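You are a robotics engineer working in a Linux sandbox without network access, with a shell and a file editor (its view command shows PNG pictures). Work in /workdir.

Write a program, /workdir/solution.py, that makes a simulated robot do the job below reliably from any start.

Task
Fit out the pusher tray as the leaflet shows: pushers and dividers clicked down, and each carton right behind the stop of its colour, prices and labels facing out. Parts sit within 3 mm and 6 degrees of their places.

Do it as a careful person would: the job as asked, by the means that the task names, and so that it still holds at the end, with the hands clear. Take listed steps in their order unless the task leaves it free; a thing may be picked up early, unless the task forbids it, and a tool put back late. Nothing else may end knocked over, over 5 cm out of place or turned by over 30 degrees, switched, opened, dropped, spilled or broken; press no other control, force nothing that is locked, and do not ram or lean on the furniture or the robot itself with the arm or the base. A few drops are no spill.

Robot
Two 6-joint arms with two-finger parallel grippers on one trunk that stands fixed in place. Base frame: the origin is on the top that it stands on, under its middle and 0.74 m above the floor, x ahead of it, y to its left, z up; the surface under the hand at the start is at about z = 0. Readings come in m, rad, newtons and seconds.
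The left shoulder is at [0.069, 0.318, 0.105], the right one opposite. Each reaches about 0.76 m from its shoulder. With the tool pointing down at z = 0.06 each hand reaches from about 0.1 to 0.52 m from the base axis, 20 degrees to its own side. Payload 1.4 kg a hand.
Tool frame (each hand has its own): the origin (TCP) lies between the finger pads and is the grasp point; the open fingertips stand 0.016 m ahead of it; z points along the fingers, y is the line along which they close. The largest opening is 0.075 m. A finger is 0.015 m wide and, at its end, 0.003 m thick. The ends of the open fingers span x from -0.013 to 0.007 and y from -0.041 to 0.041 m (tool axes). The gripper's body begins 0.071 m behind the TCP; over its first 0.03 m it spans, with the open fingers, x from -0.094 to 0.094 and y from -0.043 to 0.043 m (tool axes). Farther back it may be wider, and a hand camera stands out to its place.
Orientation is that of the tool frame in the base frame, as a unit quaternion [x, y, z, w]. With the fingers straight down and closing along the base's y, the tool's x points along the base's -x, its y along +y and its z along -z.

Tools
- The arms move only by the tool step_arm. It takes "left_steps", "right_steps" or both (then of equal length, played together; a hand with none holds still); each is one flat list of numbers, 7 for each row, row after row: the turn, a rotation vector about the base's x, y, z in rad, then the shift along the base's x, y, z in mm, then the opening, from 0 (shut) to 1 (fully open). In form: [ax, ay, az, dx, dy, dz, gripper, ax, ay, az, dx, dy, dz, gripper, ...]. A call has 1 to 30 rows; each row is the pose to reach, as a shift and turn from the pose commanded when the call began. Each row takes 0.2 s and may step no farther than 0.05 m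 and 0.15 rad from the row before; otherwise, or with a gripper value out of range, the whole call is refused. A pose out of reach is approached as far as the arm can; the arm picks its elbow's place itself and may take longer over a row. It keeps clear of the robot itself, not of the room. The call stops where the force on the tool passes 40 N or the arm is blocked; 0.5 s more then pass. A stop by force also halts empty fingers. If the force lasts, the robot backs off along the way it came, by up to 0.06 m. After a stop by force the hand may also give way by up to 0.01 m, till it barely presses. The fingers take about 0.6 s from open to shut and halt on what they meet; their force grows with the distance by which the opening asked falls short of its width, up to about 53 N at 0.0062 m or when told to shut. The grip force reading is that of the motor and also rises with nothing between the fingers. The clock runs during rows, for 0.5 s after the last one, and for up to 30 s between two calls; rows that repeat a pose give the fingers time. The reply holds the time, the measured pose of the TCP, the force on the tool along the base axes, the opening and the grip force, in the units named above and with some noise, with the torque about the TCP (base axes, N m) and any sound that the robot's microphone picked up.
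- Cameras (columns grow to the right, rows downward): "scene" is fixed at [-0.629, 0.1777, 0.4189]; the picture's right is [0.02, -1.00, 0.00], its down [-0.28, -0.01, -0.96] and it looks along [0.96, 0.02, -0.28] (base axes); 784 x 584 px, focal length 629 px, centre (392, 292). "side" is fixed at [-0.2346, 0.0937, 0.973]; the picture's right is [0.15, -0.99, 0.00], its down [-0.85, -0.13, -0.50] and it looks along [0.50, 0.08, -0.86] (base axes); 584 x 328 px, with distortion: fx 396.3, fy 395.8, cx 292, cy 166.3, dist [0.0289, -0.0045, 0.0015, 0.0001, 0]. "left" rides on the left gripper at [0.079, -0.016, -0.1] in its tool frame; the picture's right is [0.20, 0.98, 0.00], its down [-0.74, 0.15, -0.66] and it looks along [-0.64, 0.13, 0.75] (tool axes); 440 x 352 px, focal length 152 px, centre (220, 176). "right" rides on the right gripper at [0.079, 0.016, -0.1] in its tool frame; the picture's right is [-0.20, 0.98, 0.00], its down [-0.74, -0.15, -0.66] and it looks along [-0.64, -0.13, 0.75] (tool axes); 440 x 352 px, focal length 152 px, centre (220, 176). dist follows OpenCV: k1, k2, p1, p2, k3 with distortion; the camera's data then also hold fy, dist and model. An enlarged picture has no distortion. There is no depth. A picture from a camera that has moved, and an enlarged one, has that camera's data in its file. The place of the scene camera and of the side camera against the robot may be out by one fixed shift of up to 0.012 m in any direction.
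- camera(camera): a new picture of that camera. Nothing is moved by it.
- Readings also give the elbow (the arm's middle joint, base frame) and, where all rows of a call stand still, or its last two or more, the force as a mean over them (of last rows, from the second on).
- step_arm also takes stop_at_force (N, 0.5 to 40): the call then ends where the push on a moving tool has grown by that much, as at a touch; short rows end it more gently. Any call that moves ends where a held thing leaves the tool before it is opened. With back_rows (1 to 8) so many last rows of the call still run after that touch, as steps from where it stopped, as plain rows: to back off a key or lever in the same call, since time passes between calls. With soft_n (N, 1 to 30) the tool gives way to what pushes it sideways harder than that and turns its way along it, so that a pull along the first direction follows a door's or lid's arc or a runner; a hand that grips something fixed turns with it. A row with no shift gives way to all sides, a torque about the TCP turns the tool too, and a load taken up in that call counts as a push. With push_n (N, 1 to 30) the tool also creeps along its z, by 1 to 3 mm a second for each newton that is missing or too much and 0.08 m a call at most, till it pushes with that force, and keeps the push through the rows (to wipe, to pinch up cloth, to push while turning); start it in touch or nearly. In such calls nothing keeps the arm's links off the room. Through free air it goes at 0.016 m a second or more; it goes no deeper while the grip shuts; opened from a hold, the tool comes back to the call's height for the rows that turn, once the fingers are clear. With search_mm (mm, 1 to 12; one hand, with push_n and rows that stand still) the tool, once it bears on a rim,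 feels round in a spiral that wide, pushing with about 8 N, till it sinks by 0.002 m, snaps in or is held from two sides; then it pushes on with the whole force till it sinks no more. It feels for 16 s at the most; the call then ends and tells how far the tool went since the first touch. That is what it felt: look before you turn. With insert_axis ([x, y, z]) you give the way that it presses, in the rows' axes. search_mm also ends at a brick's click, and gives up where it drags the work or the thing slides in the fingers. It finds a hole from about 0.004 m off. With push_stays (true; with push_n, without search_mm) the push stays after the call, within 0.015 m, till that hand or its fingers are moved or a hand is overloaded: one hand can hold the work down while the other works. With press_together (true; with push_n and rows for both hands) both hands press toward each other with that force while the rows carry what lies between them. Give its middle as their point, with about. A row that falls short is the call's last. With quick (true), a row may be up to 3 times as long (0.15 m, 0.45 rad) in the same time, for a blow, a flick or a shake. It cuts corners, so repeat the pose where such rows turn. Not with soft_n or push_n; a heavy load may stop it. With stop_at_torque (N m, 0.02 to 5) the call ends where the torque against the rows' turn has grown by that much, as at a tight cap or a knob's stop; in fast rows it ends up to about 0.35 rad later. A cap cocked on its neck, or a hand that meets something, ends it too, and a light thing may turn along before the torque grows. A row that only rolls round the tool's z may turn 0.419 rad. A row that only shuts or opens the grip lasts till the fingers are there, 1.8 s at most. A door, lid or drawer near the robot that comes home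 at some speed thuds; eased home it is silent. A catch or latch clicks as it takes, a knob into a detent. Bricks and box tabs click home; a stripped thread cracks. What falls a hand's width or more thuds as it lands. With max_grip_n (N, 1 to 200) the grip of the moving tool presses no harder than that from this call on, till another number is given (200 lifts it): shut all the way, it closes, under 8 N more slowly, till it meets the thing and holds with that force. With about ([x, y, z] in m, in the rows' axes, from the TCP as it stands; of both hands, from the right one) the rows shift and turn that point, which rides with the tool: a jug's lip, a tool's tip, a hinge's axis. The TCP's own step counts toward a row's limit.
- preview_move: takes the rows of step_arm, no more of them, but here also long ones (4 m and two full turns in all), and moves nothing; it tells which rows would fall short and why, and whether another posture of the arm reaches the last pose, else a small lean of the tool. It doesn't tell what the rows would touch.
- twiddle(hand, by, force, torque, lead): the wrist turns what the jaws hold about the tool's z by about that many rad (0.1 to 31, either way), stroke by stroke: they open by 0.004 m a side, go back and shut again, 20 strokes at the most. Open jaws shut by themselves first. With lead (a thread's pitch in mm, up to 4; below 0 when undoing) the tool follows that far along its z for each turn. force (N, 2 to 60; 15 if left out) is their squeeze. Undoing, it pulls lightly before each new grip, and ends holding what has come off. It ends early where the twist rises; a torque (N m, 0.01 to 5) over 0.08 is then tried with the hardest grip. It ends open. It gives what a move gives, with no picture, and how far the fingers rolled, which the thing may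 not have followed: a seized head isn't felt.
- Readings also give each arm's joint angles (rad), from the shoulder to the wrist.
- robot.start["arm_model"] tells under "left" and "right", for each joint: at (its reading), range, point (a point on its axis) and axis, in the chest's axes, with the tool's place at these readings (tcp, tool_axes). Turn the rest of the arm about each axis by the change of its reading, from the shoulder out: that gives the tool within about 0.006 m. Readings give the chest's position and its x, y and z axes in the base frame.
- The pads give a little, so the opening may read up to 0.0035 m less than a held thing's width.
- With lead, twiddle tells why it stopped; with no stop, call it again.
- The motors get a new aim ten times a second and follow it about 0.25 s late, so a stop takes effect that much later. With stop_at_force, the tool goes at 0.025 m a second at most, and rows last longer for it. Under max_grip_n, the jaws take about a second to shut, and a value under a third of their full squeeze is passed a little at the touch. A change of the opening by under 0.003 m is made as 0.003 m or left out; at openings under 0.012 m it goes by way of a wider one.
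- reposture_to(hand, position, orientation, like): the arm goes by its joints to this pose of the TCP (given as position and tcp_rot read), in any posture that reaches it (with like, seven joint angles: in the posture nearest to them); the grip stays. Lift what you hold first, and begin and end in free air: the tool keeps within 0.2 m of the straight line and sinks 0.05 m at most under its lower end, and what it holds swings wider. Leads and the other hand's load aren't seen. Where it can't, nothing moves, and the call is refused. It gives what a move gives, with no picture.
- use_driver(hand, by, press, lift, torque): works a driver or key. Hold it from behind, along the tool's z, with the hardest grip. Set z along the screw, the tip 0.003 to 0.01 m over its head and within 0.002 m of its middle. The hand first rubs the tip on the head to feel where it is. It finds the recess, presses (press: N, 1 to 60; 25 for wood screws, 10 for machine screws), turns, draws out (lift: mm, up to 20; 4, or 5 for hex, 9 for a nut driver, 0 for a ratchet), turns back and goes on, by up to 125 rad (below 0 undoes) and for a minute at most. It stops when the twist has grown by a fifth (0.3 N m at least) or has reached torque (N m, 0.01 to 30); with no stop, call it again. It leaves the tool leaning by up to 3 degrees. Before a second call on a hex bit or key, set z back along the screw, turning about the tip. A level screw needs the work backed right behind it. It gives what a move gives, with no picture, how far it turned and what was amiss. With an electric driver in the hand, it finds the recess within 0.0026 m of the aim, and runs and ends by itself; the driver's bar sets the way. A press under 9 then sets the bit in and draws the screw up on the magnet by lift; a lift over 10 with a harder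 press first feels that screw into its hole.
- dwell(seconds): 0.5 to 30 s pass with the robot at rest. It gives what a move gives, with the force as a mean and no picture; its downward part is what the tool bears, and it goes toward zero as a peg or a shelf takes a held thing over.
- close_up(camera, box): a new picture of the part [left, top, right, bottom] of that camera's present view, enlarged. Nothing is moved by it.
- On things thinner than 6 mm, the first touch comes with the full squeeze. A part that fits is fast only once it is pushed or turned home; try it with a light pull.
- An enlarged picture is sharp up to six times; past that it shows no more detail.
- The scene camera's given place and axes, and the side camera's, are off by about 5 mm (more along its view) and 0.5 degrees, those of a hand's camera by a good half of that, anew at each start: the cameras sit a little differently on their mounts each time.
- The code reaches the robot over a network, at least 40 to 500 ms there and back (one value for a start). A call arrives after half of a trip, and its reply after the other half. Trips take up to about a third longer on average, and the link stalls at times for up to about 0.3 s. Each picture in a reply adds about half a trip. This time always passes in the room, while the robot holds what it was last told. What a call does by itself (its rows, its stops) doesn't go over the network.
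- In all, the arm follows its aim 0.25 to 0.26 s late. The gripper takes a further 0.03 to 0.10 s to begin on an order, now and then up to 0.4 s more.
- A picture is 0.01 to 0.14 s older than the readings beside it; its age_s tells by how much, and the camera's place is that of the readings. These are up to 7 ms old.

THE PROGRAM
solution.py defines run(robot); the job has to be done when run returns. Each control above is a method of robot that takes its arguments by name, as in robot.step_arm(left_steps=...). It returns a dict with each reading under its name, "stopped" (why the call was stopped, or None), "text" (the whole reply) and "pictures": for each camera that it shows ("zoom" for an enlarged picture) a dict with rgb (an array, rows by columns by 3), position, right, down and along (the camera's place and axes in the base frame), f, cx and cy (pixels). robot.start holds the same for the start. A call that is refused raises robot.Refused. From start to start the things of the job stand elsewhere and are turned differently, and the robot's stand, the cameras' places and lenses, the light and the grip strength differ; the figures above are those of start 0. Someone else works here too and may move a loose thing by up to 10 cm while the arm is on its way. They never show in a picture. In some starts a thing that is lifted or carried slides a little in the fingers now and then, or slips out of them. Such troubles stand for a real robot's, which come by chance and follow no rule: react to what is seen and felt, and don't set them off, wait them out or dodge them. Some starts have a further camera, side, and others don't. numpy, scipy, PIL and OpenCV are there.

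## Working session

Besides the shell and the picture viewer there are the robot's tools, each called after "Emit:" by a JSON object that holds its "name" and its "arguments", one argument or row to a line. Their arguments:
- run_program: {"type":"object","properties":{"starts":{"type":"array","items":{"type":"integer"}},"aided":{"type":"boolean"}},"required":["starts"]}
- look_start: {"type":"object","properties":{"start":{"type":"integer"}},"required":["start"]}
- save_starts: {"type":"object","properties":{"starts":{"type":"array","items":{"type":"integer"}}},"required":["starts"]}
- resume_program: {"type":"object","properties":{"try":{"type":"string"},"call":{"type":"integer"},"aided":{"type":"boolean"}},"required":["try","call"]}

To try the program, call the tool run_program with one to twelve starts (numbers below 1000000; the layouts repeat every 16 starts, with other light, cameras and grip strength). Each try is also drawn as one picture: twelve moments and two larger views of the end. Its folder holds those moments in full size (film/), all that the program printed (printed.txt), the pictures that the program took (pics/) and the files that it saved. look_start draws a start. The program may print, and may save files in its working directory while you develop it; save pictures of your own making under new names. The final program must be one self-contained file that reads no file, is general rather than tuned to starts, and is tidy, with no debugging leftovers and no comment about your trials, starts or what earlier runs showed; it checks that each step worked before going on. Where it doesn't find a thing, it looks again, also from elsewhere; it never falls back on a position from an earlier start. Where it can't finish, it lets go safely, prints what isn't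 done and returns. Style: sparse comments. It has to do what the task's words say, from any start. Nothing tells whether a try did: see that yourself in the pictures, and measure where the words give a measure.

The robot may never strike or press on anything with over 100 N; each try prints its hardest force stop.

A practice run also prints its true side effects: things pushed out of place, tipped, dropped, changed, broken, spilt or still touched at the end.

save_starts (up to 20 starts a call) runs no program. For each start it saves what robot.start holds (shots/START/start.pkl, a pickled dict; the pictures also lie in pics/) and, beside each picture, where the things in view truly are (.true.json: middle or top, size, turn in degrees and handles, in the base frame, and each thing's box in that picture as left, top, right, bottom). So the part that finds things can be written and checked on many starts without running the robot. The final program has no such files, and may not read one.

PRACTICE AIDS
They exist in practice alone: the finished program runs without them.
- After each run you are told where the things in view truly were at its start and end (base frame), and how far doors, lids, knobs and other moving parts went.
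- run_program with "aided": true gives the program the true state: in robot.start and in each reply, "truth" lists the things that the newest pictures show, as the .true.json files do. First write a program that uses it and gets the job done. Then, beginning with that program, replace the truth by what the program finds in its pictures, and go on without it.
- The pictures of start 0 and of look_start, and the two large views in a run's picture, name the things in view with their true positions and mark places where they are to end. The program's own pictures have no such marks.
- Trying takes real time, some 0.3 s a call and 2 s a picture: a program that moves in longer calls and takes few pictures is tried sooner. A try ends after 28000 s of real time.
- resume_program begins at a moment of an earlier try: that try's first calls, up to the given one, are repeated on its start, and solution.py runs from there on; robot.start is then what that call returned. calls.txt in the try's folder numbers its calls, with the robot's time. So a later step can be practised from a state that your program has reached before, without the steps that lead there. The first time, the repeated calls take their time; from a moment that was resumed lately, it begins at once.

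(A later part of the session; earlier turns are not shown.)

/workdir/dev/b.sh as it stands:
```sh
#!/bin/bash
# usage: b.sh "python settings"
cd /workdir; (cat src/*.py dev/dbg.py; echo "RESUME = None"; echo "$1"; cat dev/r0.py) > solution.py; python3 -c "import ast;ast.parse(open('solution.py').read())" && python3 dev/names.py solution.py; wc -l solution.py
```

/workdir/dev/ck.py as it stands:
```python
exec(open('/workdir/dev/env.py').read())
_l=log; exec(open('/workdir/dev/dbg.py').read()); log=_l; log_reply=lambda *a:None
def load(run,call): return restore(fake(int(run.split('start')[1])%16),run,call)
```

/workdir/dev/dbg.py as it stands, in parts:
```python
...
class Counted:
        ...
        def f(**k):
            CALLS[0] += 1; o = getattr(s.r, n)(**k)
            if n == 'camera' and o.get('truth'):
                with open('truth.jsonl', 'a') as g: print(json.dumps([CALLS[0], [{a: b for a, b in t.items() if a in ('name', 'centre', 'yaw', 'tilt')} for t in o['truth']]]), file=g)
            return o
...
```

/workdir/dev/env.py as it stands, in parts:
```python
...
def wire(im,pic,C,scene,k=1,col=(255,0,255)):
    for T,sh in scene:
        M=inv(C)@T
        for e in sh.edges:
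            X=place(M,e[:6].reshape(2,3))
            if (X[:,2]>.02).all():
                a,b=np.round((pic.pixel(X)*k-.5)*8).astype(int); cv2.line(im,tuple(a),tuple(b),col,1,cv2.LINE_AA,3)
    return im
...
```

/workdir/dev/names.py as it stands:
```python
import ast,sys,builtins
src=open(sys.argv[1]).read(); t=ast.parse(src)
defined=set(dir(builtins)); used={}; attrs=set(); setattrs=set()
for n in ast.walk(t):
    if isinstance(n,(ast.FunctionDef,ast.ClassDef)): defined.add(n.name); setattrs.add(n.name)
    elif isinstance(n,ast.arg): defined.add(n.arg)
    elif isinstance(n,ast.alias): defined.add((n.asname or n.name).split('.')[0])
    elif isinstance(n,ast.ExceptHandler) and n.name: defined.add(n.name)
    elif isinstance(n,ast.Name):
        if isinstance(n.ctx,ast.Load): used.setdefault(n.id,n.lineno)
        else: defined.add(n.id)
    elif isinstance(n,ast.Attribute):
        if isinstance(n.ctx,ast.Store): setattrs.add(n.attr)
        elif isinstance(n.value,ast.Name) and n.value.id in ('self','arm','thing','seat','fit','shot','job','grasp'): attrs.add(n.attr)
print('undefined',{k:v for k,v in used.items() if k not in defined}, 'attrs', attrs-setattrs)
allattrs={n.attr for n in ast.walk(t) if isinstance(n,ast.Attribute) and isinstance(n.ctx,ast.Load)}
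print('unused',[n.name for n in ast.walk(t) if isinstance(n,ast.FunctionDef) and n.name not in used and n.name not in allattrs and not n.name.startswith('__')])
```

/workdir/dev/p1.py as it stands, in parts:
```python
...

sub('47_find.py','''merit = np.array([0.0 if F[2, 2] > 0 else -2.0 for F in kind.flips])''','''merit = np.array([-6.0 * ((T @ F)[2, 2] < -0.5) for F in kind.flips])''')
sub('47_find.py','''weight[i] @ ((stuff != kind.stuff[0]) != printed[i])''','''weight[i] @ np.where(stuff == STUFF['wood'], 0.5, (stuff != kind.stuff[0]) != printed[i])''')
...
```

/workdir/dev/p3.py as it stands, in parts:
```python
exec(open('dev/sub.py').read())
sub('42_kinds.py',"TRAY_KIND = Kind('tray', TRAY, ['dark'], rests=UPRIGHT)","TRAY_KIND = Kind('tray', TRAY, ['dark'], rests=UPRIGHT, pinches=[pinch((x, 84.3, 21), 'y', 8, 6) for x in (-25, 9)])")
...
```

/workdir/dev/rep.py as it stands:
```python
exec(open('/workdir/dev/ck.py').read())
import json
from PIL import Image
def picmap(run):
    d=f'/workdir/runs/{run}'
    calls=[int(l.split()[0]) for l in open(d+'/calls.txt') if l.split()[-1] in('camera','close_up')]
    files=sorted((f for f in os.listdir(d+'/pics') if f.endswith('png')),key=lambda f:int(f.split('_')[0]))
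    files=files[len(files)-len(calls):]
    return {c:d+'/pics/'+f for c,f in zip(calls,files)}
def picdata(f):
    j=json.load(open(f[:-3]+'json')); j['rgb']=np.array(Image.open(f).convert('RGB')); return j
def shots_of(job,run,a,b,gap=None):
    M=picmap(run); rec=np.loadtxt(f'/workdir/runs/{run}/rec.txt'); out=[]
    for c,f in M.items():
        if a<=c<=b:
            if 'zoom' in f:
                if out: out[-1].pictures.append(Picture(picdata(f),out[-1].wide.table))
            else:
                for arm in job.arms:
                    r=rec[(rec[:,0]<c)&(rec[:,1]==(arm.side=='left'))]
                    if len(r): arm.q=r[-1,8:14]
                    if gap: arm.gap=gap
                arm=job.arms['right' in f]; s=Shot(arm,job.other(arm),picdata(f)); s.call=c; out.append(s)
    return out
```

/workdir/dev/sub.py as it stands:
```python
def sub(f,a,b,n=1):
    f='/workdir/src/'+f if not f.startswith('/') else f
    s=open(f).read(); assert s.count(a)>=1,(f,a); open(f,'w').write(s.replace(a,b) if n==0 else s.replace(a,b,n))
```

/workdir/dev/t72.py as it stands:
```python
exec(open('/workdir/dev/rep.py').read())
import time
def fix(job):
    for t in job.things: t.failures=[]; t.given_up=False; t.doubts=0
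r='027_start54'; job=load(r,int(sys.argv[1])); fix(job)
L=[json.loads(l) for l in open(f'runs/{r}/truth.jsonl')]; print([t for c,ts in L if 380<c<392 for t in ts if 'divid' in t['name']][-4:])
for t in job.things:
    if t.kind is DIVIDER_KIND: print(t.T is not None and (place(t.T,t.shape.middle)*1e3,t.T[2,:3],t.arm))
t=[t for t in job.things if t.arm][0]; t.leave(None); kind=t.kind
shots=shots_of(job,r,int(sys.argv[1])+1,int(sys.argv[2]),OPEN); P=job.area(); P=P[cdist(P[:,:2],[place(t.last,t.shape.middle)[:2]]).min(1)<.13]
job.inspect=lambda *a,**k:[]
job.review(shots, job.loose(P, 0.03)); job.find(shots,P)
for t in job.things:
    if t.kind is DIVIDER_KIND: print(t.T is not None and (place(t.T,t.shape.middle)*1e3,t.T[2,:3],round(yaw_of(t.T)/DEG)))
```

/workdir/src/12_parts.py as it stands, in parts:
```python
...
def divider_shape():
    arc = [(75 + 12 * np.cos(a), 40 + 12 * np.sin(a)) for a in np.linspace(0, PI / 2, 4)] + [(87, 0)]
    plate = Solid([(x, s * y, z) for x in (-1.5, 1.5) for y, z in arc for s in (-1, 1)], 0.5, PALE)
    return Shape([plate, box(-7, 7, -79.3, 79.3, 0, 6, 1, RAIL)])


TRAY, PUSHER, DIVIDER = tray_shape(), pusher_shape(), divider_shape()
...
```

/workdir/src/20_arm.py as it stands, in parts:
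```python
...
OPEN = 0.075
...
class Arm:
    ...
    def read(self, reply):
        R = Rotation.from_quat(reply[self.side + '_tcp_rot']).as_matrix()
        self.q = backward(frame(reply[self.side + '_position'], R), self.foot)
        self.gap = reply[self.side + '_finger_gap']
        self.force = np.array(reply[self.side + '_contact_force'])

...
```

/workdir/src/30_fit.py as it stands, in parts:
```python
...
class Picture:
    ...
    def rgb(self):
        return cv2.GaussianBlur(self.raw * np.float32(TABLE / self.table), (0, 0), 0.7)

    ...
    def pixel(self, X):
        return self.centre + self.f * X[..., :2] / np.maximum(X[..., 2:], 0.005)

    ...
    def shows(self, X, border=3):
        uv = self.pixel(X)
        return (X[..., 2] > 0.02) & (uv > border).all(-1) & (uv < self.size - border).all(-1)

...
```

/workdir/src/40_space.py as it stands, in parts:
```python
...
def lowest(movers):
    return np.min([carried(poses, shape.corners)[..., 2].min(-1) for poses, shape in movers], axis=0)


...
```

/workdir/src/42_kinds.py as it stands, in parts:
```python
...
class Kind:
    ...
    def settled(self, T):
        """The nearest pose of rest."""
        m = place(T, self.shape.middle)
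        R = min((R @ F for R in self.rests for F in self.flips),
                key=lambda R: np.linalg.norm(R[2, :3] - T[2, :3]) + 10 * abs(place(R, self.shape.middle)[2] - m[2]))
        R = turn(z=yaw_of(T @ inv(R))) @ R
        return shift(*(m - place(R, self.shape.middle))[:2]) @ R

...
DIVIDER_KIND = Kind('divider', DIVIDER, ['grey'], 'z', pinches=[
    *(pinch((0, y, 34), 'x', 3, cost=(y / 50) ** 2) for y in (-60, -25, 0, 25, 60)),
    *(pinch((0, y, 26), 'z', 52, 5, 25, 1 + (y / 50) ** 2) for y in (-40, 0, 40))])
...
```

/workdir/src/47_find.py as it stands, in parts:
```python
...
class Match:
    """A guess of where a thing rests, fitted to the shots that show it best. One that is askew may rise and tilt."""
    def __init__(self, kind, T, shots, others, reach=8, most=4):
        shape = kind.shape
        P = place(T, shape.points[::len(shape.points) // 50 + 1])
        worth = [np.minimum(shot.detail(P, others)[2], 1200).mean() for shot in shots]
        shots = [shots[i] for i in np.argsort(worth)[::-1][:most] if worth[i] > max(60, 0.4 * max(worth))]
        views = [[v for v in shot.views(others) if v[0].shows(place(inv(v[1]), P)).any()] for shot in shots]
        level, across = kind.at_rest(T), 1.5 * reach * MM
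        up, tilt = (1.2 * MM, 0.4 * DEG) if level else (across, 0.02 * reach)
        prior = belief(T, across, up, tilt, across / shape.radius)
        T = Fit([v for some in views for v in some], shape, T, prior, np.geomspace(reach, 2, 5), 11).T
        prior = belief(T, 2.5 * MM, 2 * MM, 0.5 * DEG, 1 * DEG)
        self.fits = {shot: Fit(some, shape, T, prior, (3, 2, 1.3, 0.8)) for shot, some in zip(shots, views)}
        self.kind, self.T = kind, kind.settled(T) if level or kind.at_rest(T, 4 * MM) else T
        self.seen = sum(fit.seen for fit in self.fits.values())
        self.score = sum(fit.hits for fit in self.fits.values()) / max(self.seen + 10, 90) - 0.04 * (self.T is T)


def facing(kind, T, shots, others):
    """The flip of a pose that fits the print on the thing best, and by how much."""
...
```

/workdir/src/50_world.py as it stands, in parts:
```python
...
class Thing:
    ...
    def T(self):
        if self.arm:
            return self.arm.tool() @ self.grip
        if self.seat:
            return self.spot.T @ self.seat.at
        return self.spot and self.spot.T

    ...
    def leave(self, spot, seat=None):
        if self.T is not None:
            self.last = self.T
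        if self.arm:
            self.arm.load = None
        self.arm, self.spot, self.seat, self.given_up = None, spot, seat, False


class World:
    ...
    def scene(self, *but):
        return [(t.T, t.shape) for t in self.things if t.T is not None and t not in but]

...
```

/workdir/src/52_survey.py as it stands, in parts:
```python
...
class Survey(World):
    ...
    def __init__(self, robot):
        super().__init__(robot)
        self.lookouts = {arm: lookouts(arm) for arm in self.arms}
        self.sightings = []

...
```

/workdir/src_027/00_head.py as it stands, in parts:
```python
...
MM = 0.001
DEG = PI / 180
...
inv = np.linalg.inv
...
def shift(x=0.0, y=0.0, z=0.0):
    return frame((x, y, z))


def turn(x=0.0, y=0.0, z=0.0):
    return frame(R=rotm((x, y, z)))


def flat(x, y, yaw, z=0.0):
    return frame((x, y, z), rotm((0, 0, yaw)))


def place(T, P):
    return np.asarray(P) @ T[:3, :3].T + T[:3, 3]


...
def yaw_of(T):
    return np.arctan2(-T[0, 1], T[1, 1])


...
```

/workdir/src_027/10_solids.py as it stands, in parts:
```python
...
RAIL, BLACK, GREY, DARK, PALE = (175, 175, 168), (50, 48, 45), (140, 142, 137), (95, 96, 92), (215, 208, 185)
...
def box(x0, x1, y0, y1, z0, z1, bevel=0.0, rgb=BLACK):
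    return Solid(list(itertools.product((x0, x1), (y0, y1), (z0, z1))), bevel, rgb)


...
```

```bash
cd /workdir; cat >> dev/t72.py <<'E'
t=[t for t in job.things if t.kind is DIVIDER_KIND][1]; T=t.T; others=job.scene(t)
ims=[]
for X in [T]+[kind.settled(T@F) for F in kind.lookalikes]+[kind.settled(T)]:
    m=Match(kind,X,shots,others); print(m.T[:3,3]*1e3,m.T[2,:3],'%.2f'%m.score,[(round(f.score,2),round(f.seen)) for f in m.fits.values()])
    sh=list(m.fits)[0]; P=place(inv(sh.C),place(m.T,kind.shape.middle)); pic=[p for p in sh.pictures if p.shows(P)][-1]
    im=cv2.resize(pic.rgb.clip(0,255).astype('u1'),None,fx=3,fy=3,interpolation=cv2.INTER_CUBIC); raw=im.copy()
    wire(im,pic,sh.C,[(m.fits[sh].T,kind.shape)],3); u,v=(pic.pixel(P)*3).astype(int); u=np.clip(u,250,im.shape[1]-250); v=np.clip(v,250,im.shape[0]-250)
    ims.append(np.vstack([raw[v-250:v+250,u-250:u+250],im[v-250:v+250,u-250:u+250]]))
cv2.imwrite('/tmp/a.png',np.hstack(ims[:3])[...,::-1])
E
python3 dev/t72.py 344 357 | tail -4
```

```text
[616.8 239.1   2.7] [ 1.  -0.   0.2] 0.58 [(np.float64(0.61), 103), (np.float64(0.6), 96), (np.float64(0.62), 104)]
[576.7 209.2   7.7] [ 1.   0.  -0.1] 0.35 [(np.float64(0.34), 136), (np.float64(0.33), 185), (np.float64(0.37), 159)]
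[576.7 209.2   7.7] [-1.  -0.  -0.1] 0.35 [(np.float64(0.34), 136), (np.float64(0.32), 185), (np.float64(0.37), 159)]
[618.1 238.9   7.7] [ 1.   0.  -0.1] 0.49 [(np.float64(0.48), 96), (np.float64(0.52), 104), (np.float64(0.46), 107)]
```

View /tmp/a.png

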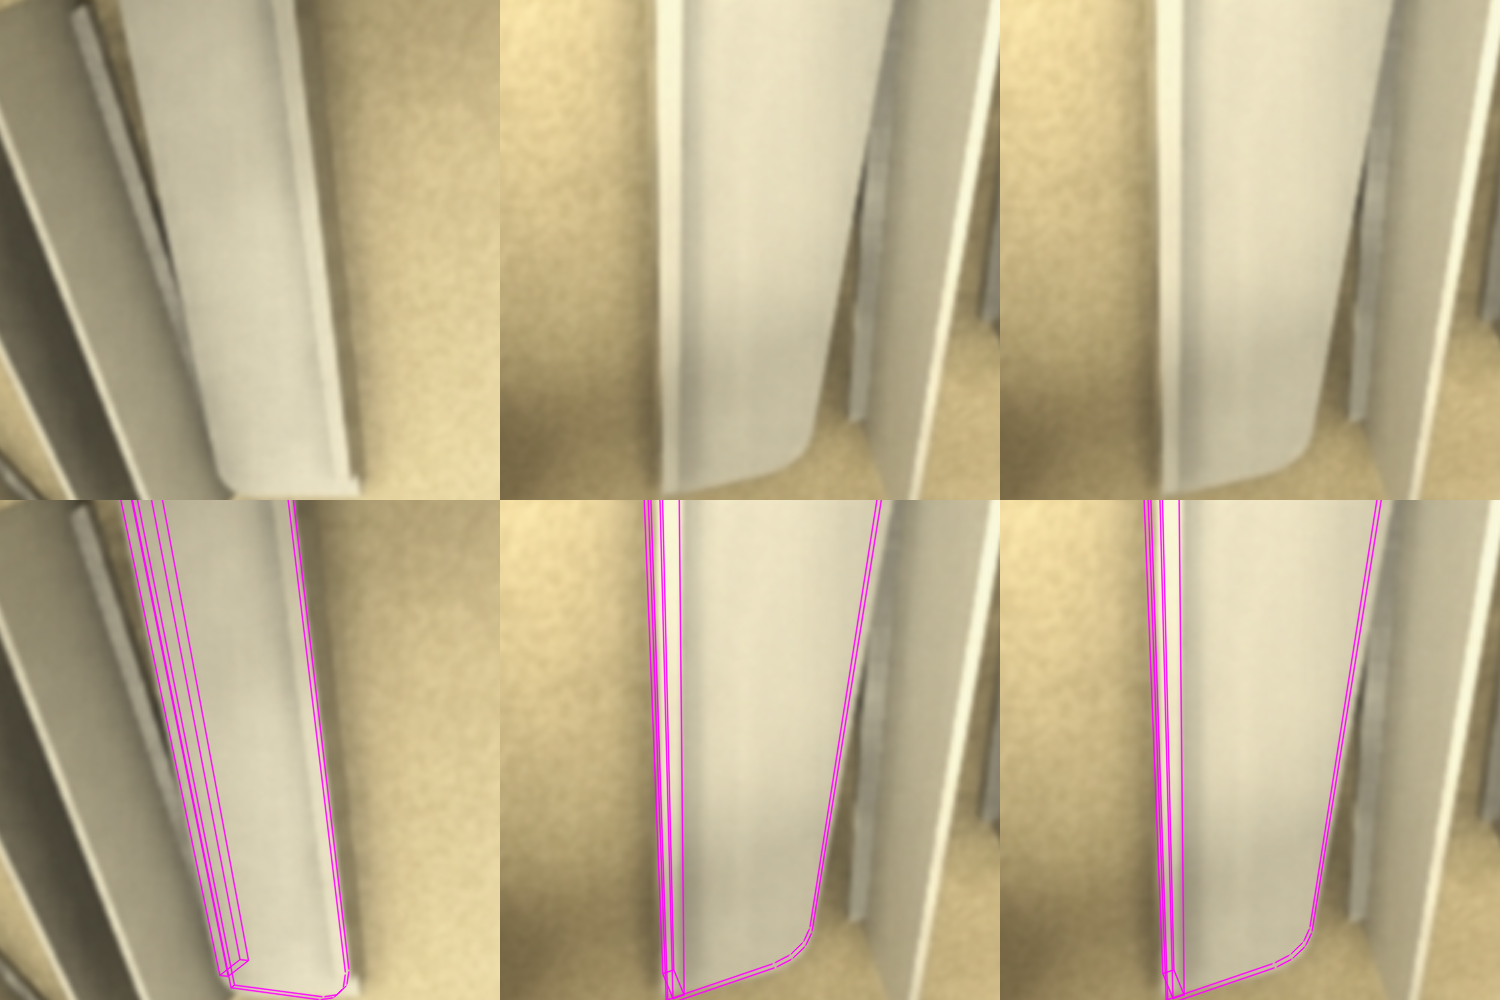

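```bash
cd /workdir; cat > dev/t73.py <<'E'
exec(open('/workdir/dev/rep.py').read())
cases=[]
for r in ['026_start37','026_start52','027_start49','027_start50','027_start55','027_start58']:
    c=sorted(int(f[:-4]) for f in os.listdir(f'/workdir/runs/{r}/ck'))[1]
    job=load(r,c); shots=[s for s in shots_of(job,r,1,min(c,150),OPEN) if len(s.pictures)==3]
    cases+=[(t.T,shots,job.scene(t)) for t in job.things if t.kind is DIVIDER_KIND and t.T is not None]
r='027_start54'; job=load(r,344); t=[t for t in job.things if t.arm][0]; t.leave(None); shots=shots_of(job,r,345,357,OPEN)
k=DIVIDER_KIND
R=[R for R in k.rests if abs(R[2,0])>.9 and R[2,0]>0][0]
right=flat(576.7*MM,209.2*MM,0)@turn(z=0)
X=[x for x in (k.settled(flat(.595,.226,a*DEG)@shift(*-place(R,k.shape.middle)[:2])@R) for a in range(0,360,2))]
ms=sorted(((Match(k,x,shots,job.scene(),8,2).score,i) for i,x in enumerate(X) if abs((yaw_of(x)/DEG-36+90)%180-90)<4),reverse=True)
two=[X[i] for s,i in ms]; right=min(two,key=lambda T:np.linalg.norm(T[:2,3]-(.5767,.2092))); wrong=max(two,key=lambda T:np.linalg.norm(T[:2,3]-(.5767,.2092)))
for col in (RAIL,(195,192,178),PALE,(230,225,200)):
    DIVIDER.rgb[1]=col
    s=[Match(k,T,sh,o,4).score for T,sh,o in cases]
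    print(col,'standing mean %.2f min %.2f'%(np.mean(s),min(s)),'lying right %.2f wrong %.2f %.2f'%tuple(Match(k,T,shots,job.scene(),8).score for T in (right,wrong,wrong@turn(y=.2))))
E
python3 dev/t73.py
```

```text
(175, 175, 168) standing mean 0.73 min 0.57 lying right 0.35 wrong 0.49 0.58
(195, 192, 178) standing mean 0.73 min 0.57 lying right 0.40 wrong 0.49 0.58
(215, 208, 185) standing mean 0.71 min 0.54 lying right 0.53 wrong 0.50 0.57
(230, 225, 200) standing mean 0.72 min 0.54 lying right 0.40 wrong 0.49 0.57
```

```bash
cd /workdir; python3 - <<'E'
exec(open('dev/sub.py').read())
sub('12_parts.py',"box(-7, 7, -79.3, 79.3, 0, 6, 1, RAIL)","box(-7, 7, -79.3, 79.3, 0, 6, 1, PALE)")
sub('47_find.py',"""max(self.seen + 10, 90) - 0.04 * (self.T is T)
""","""max(self.seen + 10, 90)
        if self.T is T:
            self.score -= 0.03 + 20 * max(0, -lowest([(T, shape)]))
""")
E
sed -i 's/self.sightings/self.sightings/' dev/t35.py; (python3 dev/t35.py 0 1 2 3 4 5 6 7 > /tmp/p1.txt 2>&1 &  python3 dev/t35.py 8 9 10 11 12 13 14 15 > /tmp/p2.txt 2>&1; wait); cat /tmp/p1.txt /tmp/p2.txt | cut -c1-700
```

```text
== 0  pp 0.9  l;  pp 3.3  r;  pp 4.3  r[0,63,28 w25 t15]table l[0,65,28 w25 t0];  dd 1.0  l;  dd 1.3  l;  dd 1.5  l;  dd 3.9 skew36 l;  bs 0.5  l;  gs 0.5  l;  rs 1.4  l;  gc 0.0  l;  rc 0.3  l;  bc 0.3  l; 10s
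== 1  pp 0.9  l;  pp 0.9  l;  pp 3.9  r[0,67,28 w25 t15]table l[0,65,28 w25 t0];  dd 1.0  l;  dd 1.0  l;  dd 1.0  l;  dd 1.4  l;  gs 0.5  l;  bs 0.5  l;  rs 1.4  l;  bc 0.0  l;  rc 0.3  l;  gc 0.9  l; 7s
== 2  pp 0.9  l;  pp 0.9  l;  pp 3.9  r[0,65,28 w25 t0]table l[0,65,28 w25 t0];  dd 1.4  l;  dd 2.2 skew12 l;  dd 2.2 skew12 l;  dd 3.7 skew-36 l;  bs 0.5  l;  gs 0.5  l;  rs 1.4  l;  bc 0.2  l;  rc 0.5  l;  gc 4.3  l[-0,0,85 w30 t0]table l[2,0,85 w30 t15]; 10s
== 3  pp 0.9  l;  pp 2.6  r;  pp 5.2  l[0,67,28 w25 t15]table l[0,63,28 w25 t15];  dd 1.0  l;  dd 2.6  l;  dd 3.2 skew24 l;  dd 9.7  l[11,3,26 w52 t90]air r[0,27,42 w3 t15];  bs 0.5  l;  gs 0.7  l;  rs 1.4  l;  gc 0.0  l;  bc 0.2  l;  rc 3.3  r[-0,0,85 w30 t0]table l[-0,0,56 w30 t0]; 25s
== 4  pp 0.9  l;  pp 1.8  l;  pp 4.8  r[0,63,28 w25 t15]table l[0,63,28 w25 t15];  dd 2.2  l;  dd 2.8  l;  dd 3.2 skew24 l;  dd 3.8 skew12 l;  bs 0.5  l;  gs 0.5  l;  rs 1.4  l;  bc 0.2  l;  rc 1.0  l;  gc 3.5  l[-0,0,85 w30 t0]table l[2,0,85 w30 t15]; 12s
== 5 slide [28.98 -7.76  0.  ] 4.000355602329364e-12 l[-25,84,31 w8 t0]  pp 1.1  l;  pp 1.3  l;  pp 2.3  l;  dd 1.0  l;  dd 1.0  l;  dd 1.0  l;  dd 1.0  l;  gs 0.5  l;  rs 1.4  l;  bs 1.1  l;  bc 0.0  l;  rc 0.3  l;  gc 1.1  l; 5s
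== 6  pp 0.9  l;  pp 0.9  l;  pp 4.2  l[0,69,27 w25 t30]table l[0,63,28 w25 t15];  dd 1.1  l;  dd 2.3 skew12 l;  dd 2.3 skew12 l;  dd 2.9  l;  bs 0.5  l;  rs 1.4  l;  gs 1.4  l;  bc 0.0  l;  gc 0.1  l;  rc 2.5  l; 10s
== 7  pp 1.1  r;  pp 3.9  r[0,65,28 w25 t0]table l[0,65,28 w25 t0];  pp 10.5  l[0,-48,18 w28 t15]table l[0,65,28 w25 t0];  dd 1.0  l;  dd 1.0  l;  dd 1.0  l;  dd 1.0  l;  rs 2.4  l;  bs 3.2  l;  gs 5.2  l[-3,0,49 w4 t15];  gc 0.0  l;  bc 2.6  l;  rc 2.8  l; 18s
== 8  pp 0.9  l;  pp 0.9  l;  pp 4.2  r[0,69,27 w25 t30]table l[0,65,28 w25 t0];  dd 1.0  l;  dd 1.0  l;  dd 1.1  l;  dd 1.0  l;  gs 0.5  l;  rs 1.4  l;  bs 1.0  l;  bc 0.1  l;  gc 0.5  l;  rc 3.0  l[-0,0,56 w30 t0]table l[-0,0,85 w30 t0]; 13s
== 9  pp 0.9  l;  pp 4.8  r[0,63,28 w25 t15]table l[0,63,28 w25 t15];  pp 3.9  r[0,65,28 w25 t0]table l[0,63,28 w25 t15];  dd 1.7  l;  dd 1.9  l;  dd 4.4 skew24 l;  dd 16.0  l[10,-46,26 w52 t90]air r[0,6,40 w3 t45]table l[0,-27,42 w3 t15];  bs 0.5  l;  gs 0.5  l;  rs 1.4  l;  bc 0.0  l;  rc 1.0  l;  gc 3.5  l[-0,0,85 w30 t0]table l[2,0,85 w30 t15]; 18s
== 10  pp 0.9  l;  pp 1.6  r;  pp 8.6  r[0,0,18 w28 t0];  dd 1.0  l;  dd 1.0  l;  dd 1.2  l;  dd 1.0  l;  gs 0.5  l;  bs 0.6  l;  rs 1.4  l;  gc 0.0  l;  bc 0.7  r;  rc 8.9  r[16,0,81 w30 t60]table l[-0,0,85 w30 t0]; 16s
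== 11  pp 0.9  l;  pp 0.9  l;  pp 0.9  l;  dd 1.0  l;  dd 1.2  l;  dd 1.9 skew12 l;  dd 3.2 skew24 l;  bs 0.5  l;  gs 0.7  l;  rs 1.4  l;  gc 0.1  l;  bc 0.6  l;  rc 1.9  l; 4s
== 12  pp 0.9  l;  pp 4.0  r[0,65,28 w25 t0]table l[0,63,28 w25 t15];  pp 3.9  r[0,65,28 w25 t0]table l[0,63,28 w25 t15];  dd 1.9  l;  dd 2.3 skew12 l;  dd 3.9 skew36 l;  dd 15.5  l[11,-43,26 w52 t90]air r[0,29,41 w3 t30]table l[0,27,42 w3 t15];  bs 0.5  l;  rs 1.4  l;  gs 1.5  l;  rc 0.1  l;  gc 0.1  l;  bc 0.0  l; 19s
== 13  pp 0.9  l;  pp 0.9  l;  pp 5.2  r[0,69,27 w25 t30]table l[0,65,28 w25 t0];  dd 1.0  l;  dd 1.0  l;  dd 1.0  l;  dd 1.0  l;  gs 0.5  l;  bs 0.6  l;  rs 1.4  l;  bc 0.2  l;  rc 1.1  l;  gc 2.1  l; 8s
== 14  pp 1.3  l;  pp 3.9  r[0,65,28 w25 t0]table l[0,63,28 w25 t15];  gc 0.0  l;MOVED  pp 4.0  r[0,65,28 w25 t0]table l[0,63,28 w25 t15];  dd 1.9  l;  dd 2.4  l;  dd 2.2 skew12 l;  dd 6.8 skew12 l[0,-66,40 w3 t45];  bs 0.5  l;  gs 0.5  l;  rs 1.4  l;  bc 0.3  l;  rc 1.2  l;  gc 3.5  l[-0,0,85 w30 t0]table l[2,0,85 w30 t15]; 19s
== 15 slide [38.  0.  0.] 4.000355602329364e-12 l[-25,84,31 w8 t0]  pp 1.2  l;  pp 0.9  l;  pp 3.9  r[0,65,28 w25 t0]table l[0,65,28 w25 t0];  dd 1.0  l;  dd 1.0  l;  dd 1.3  l;  dd 1.3  l;  bs 0.9  l;  rs 1.4  l;  gs 1.6  l;  rc 0.3  l;  gc 0.3  l;  bc 0.6  l; 6s
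```

```bash
cd /workdir; cat dev/r0.py; cp -r src src_028; dev/b.sh "MAXTROUBLE=6"
```

```text
def run(robot):
    robot = Counted(robot)
    job = restore(robot, *RESUME) if RESUME else Job(robot)
    try:
        job.work()
        job.finish()
    except Halt: print('halted')
    import resource; log('END', resource.getrusage(resource.RUSAGE_SELF).ru_maxrss // 1024, 'MB', '%.0f s cpu' % time.process_time())
undefined {} attrs {'WEIGHTS', 'PROBES', 'CELL'}
unused ['persistent_id', 'persistent_load']
2556 solution.py
```

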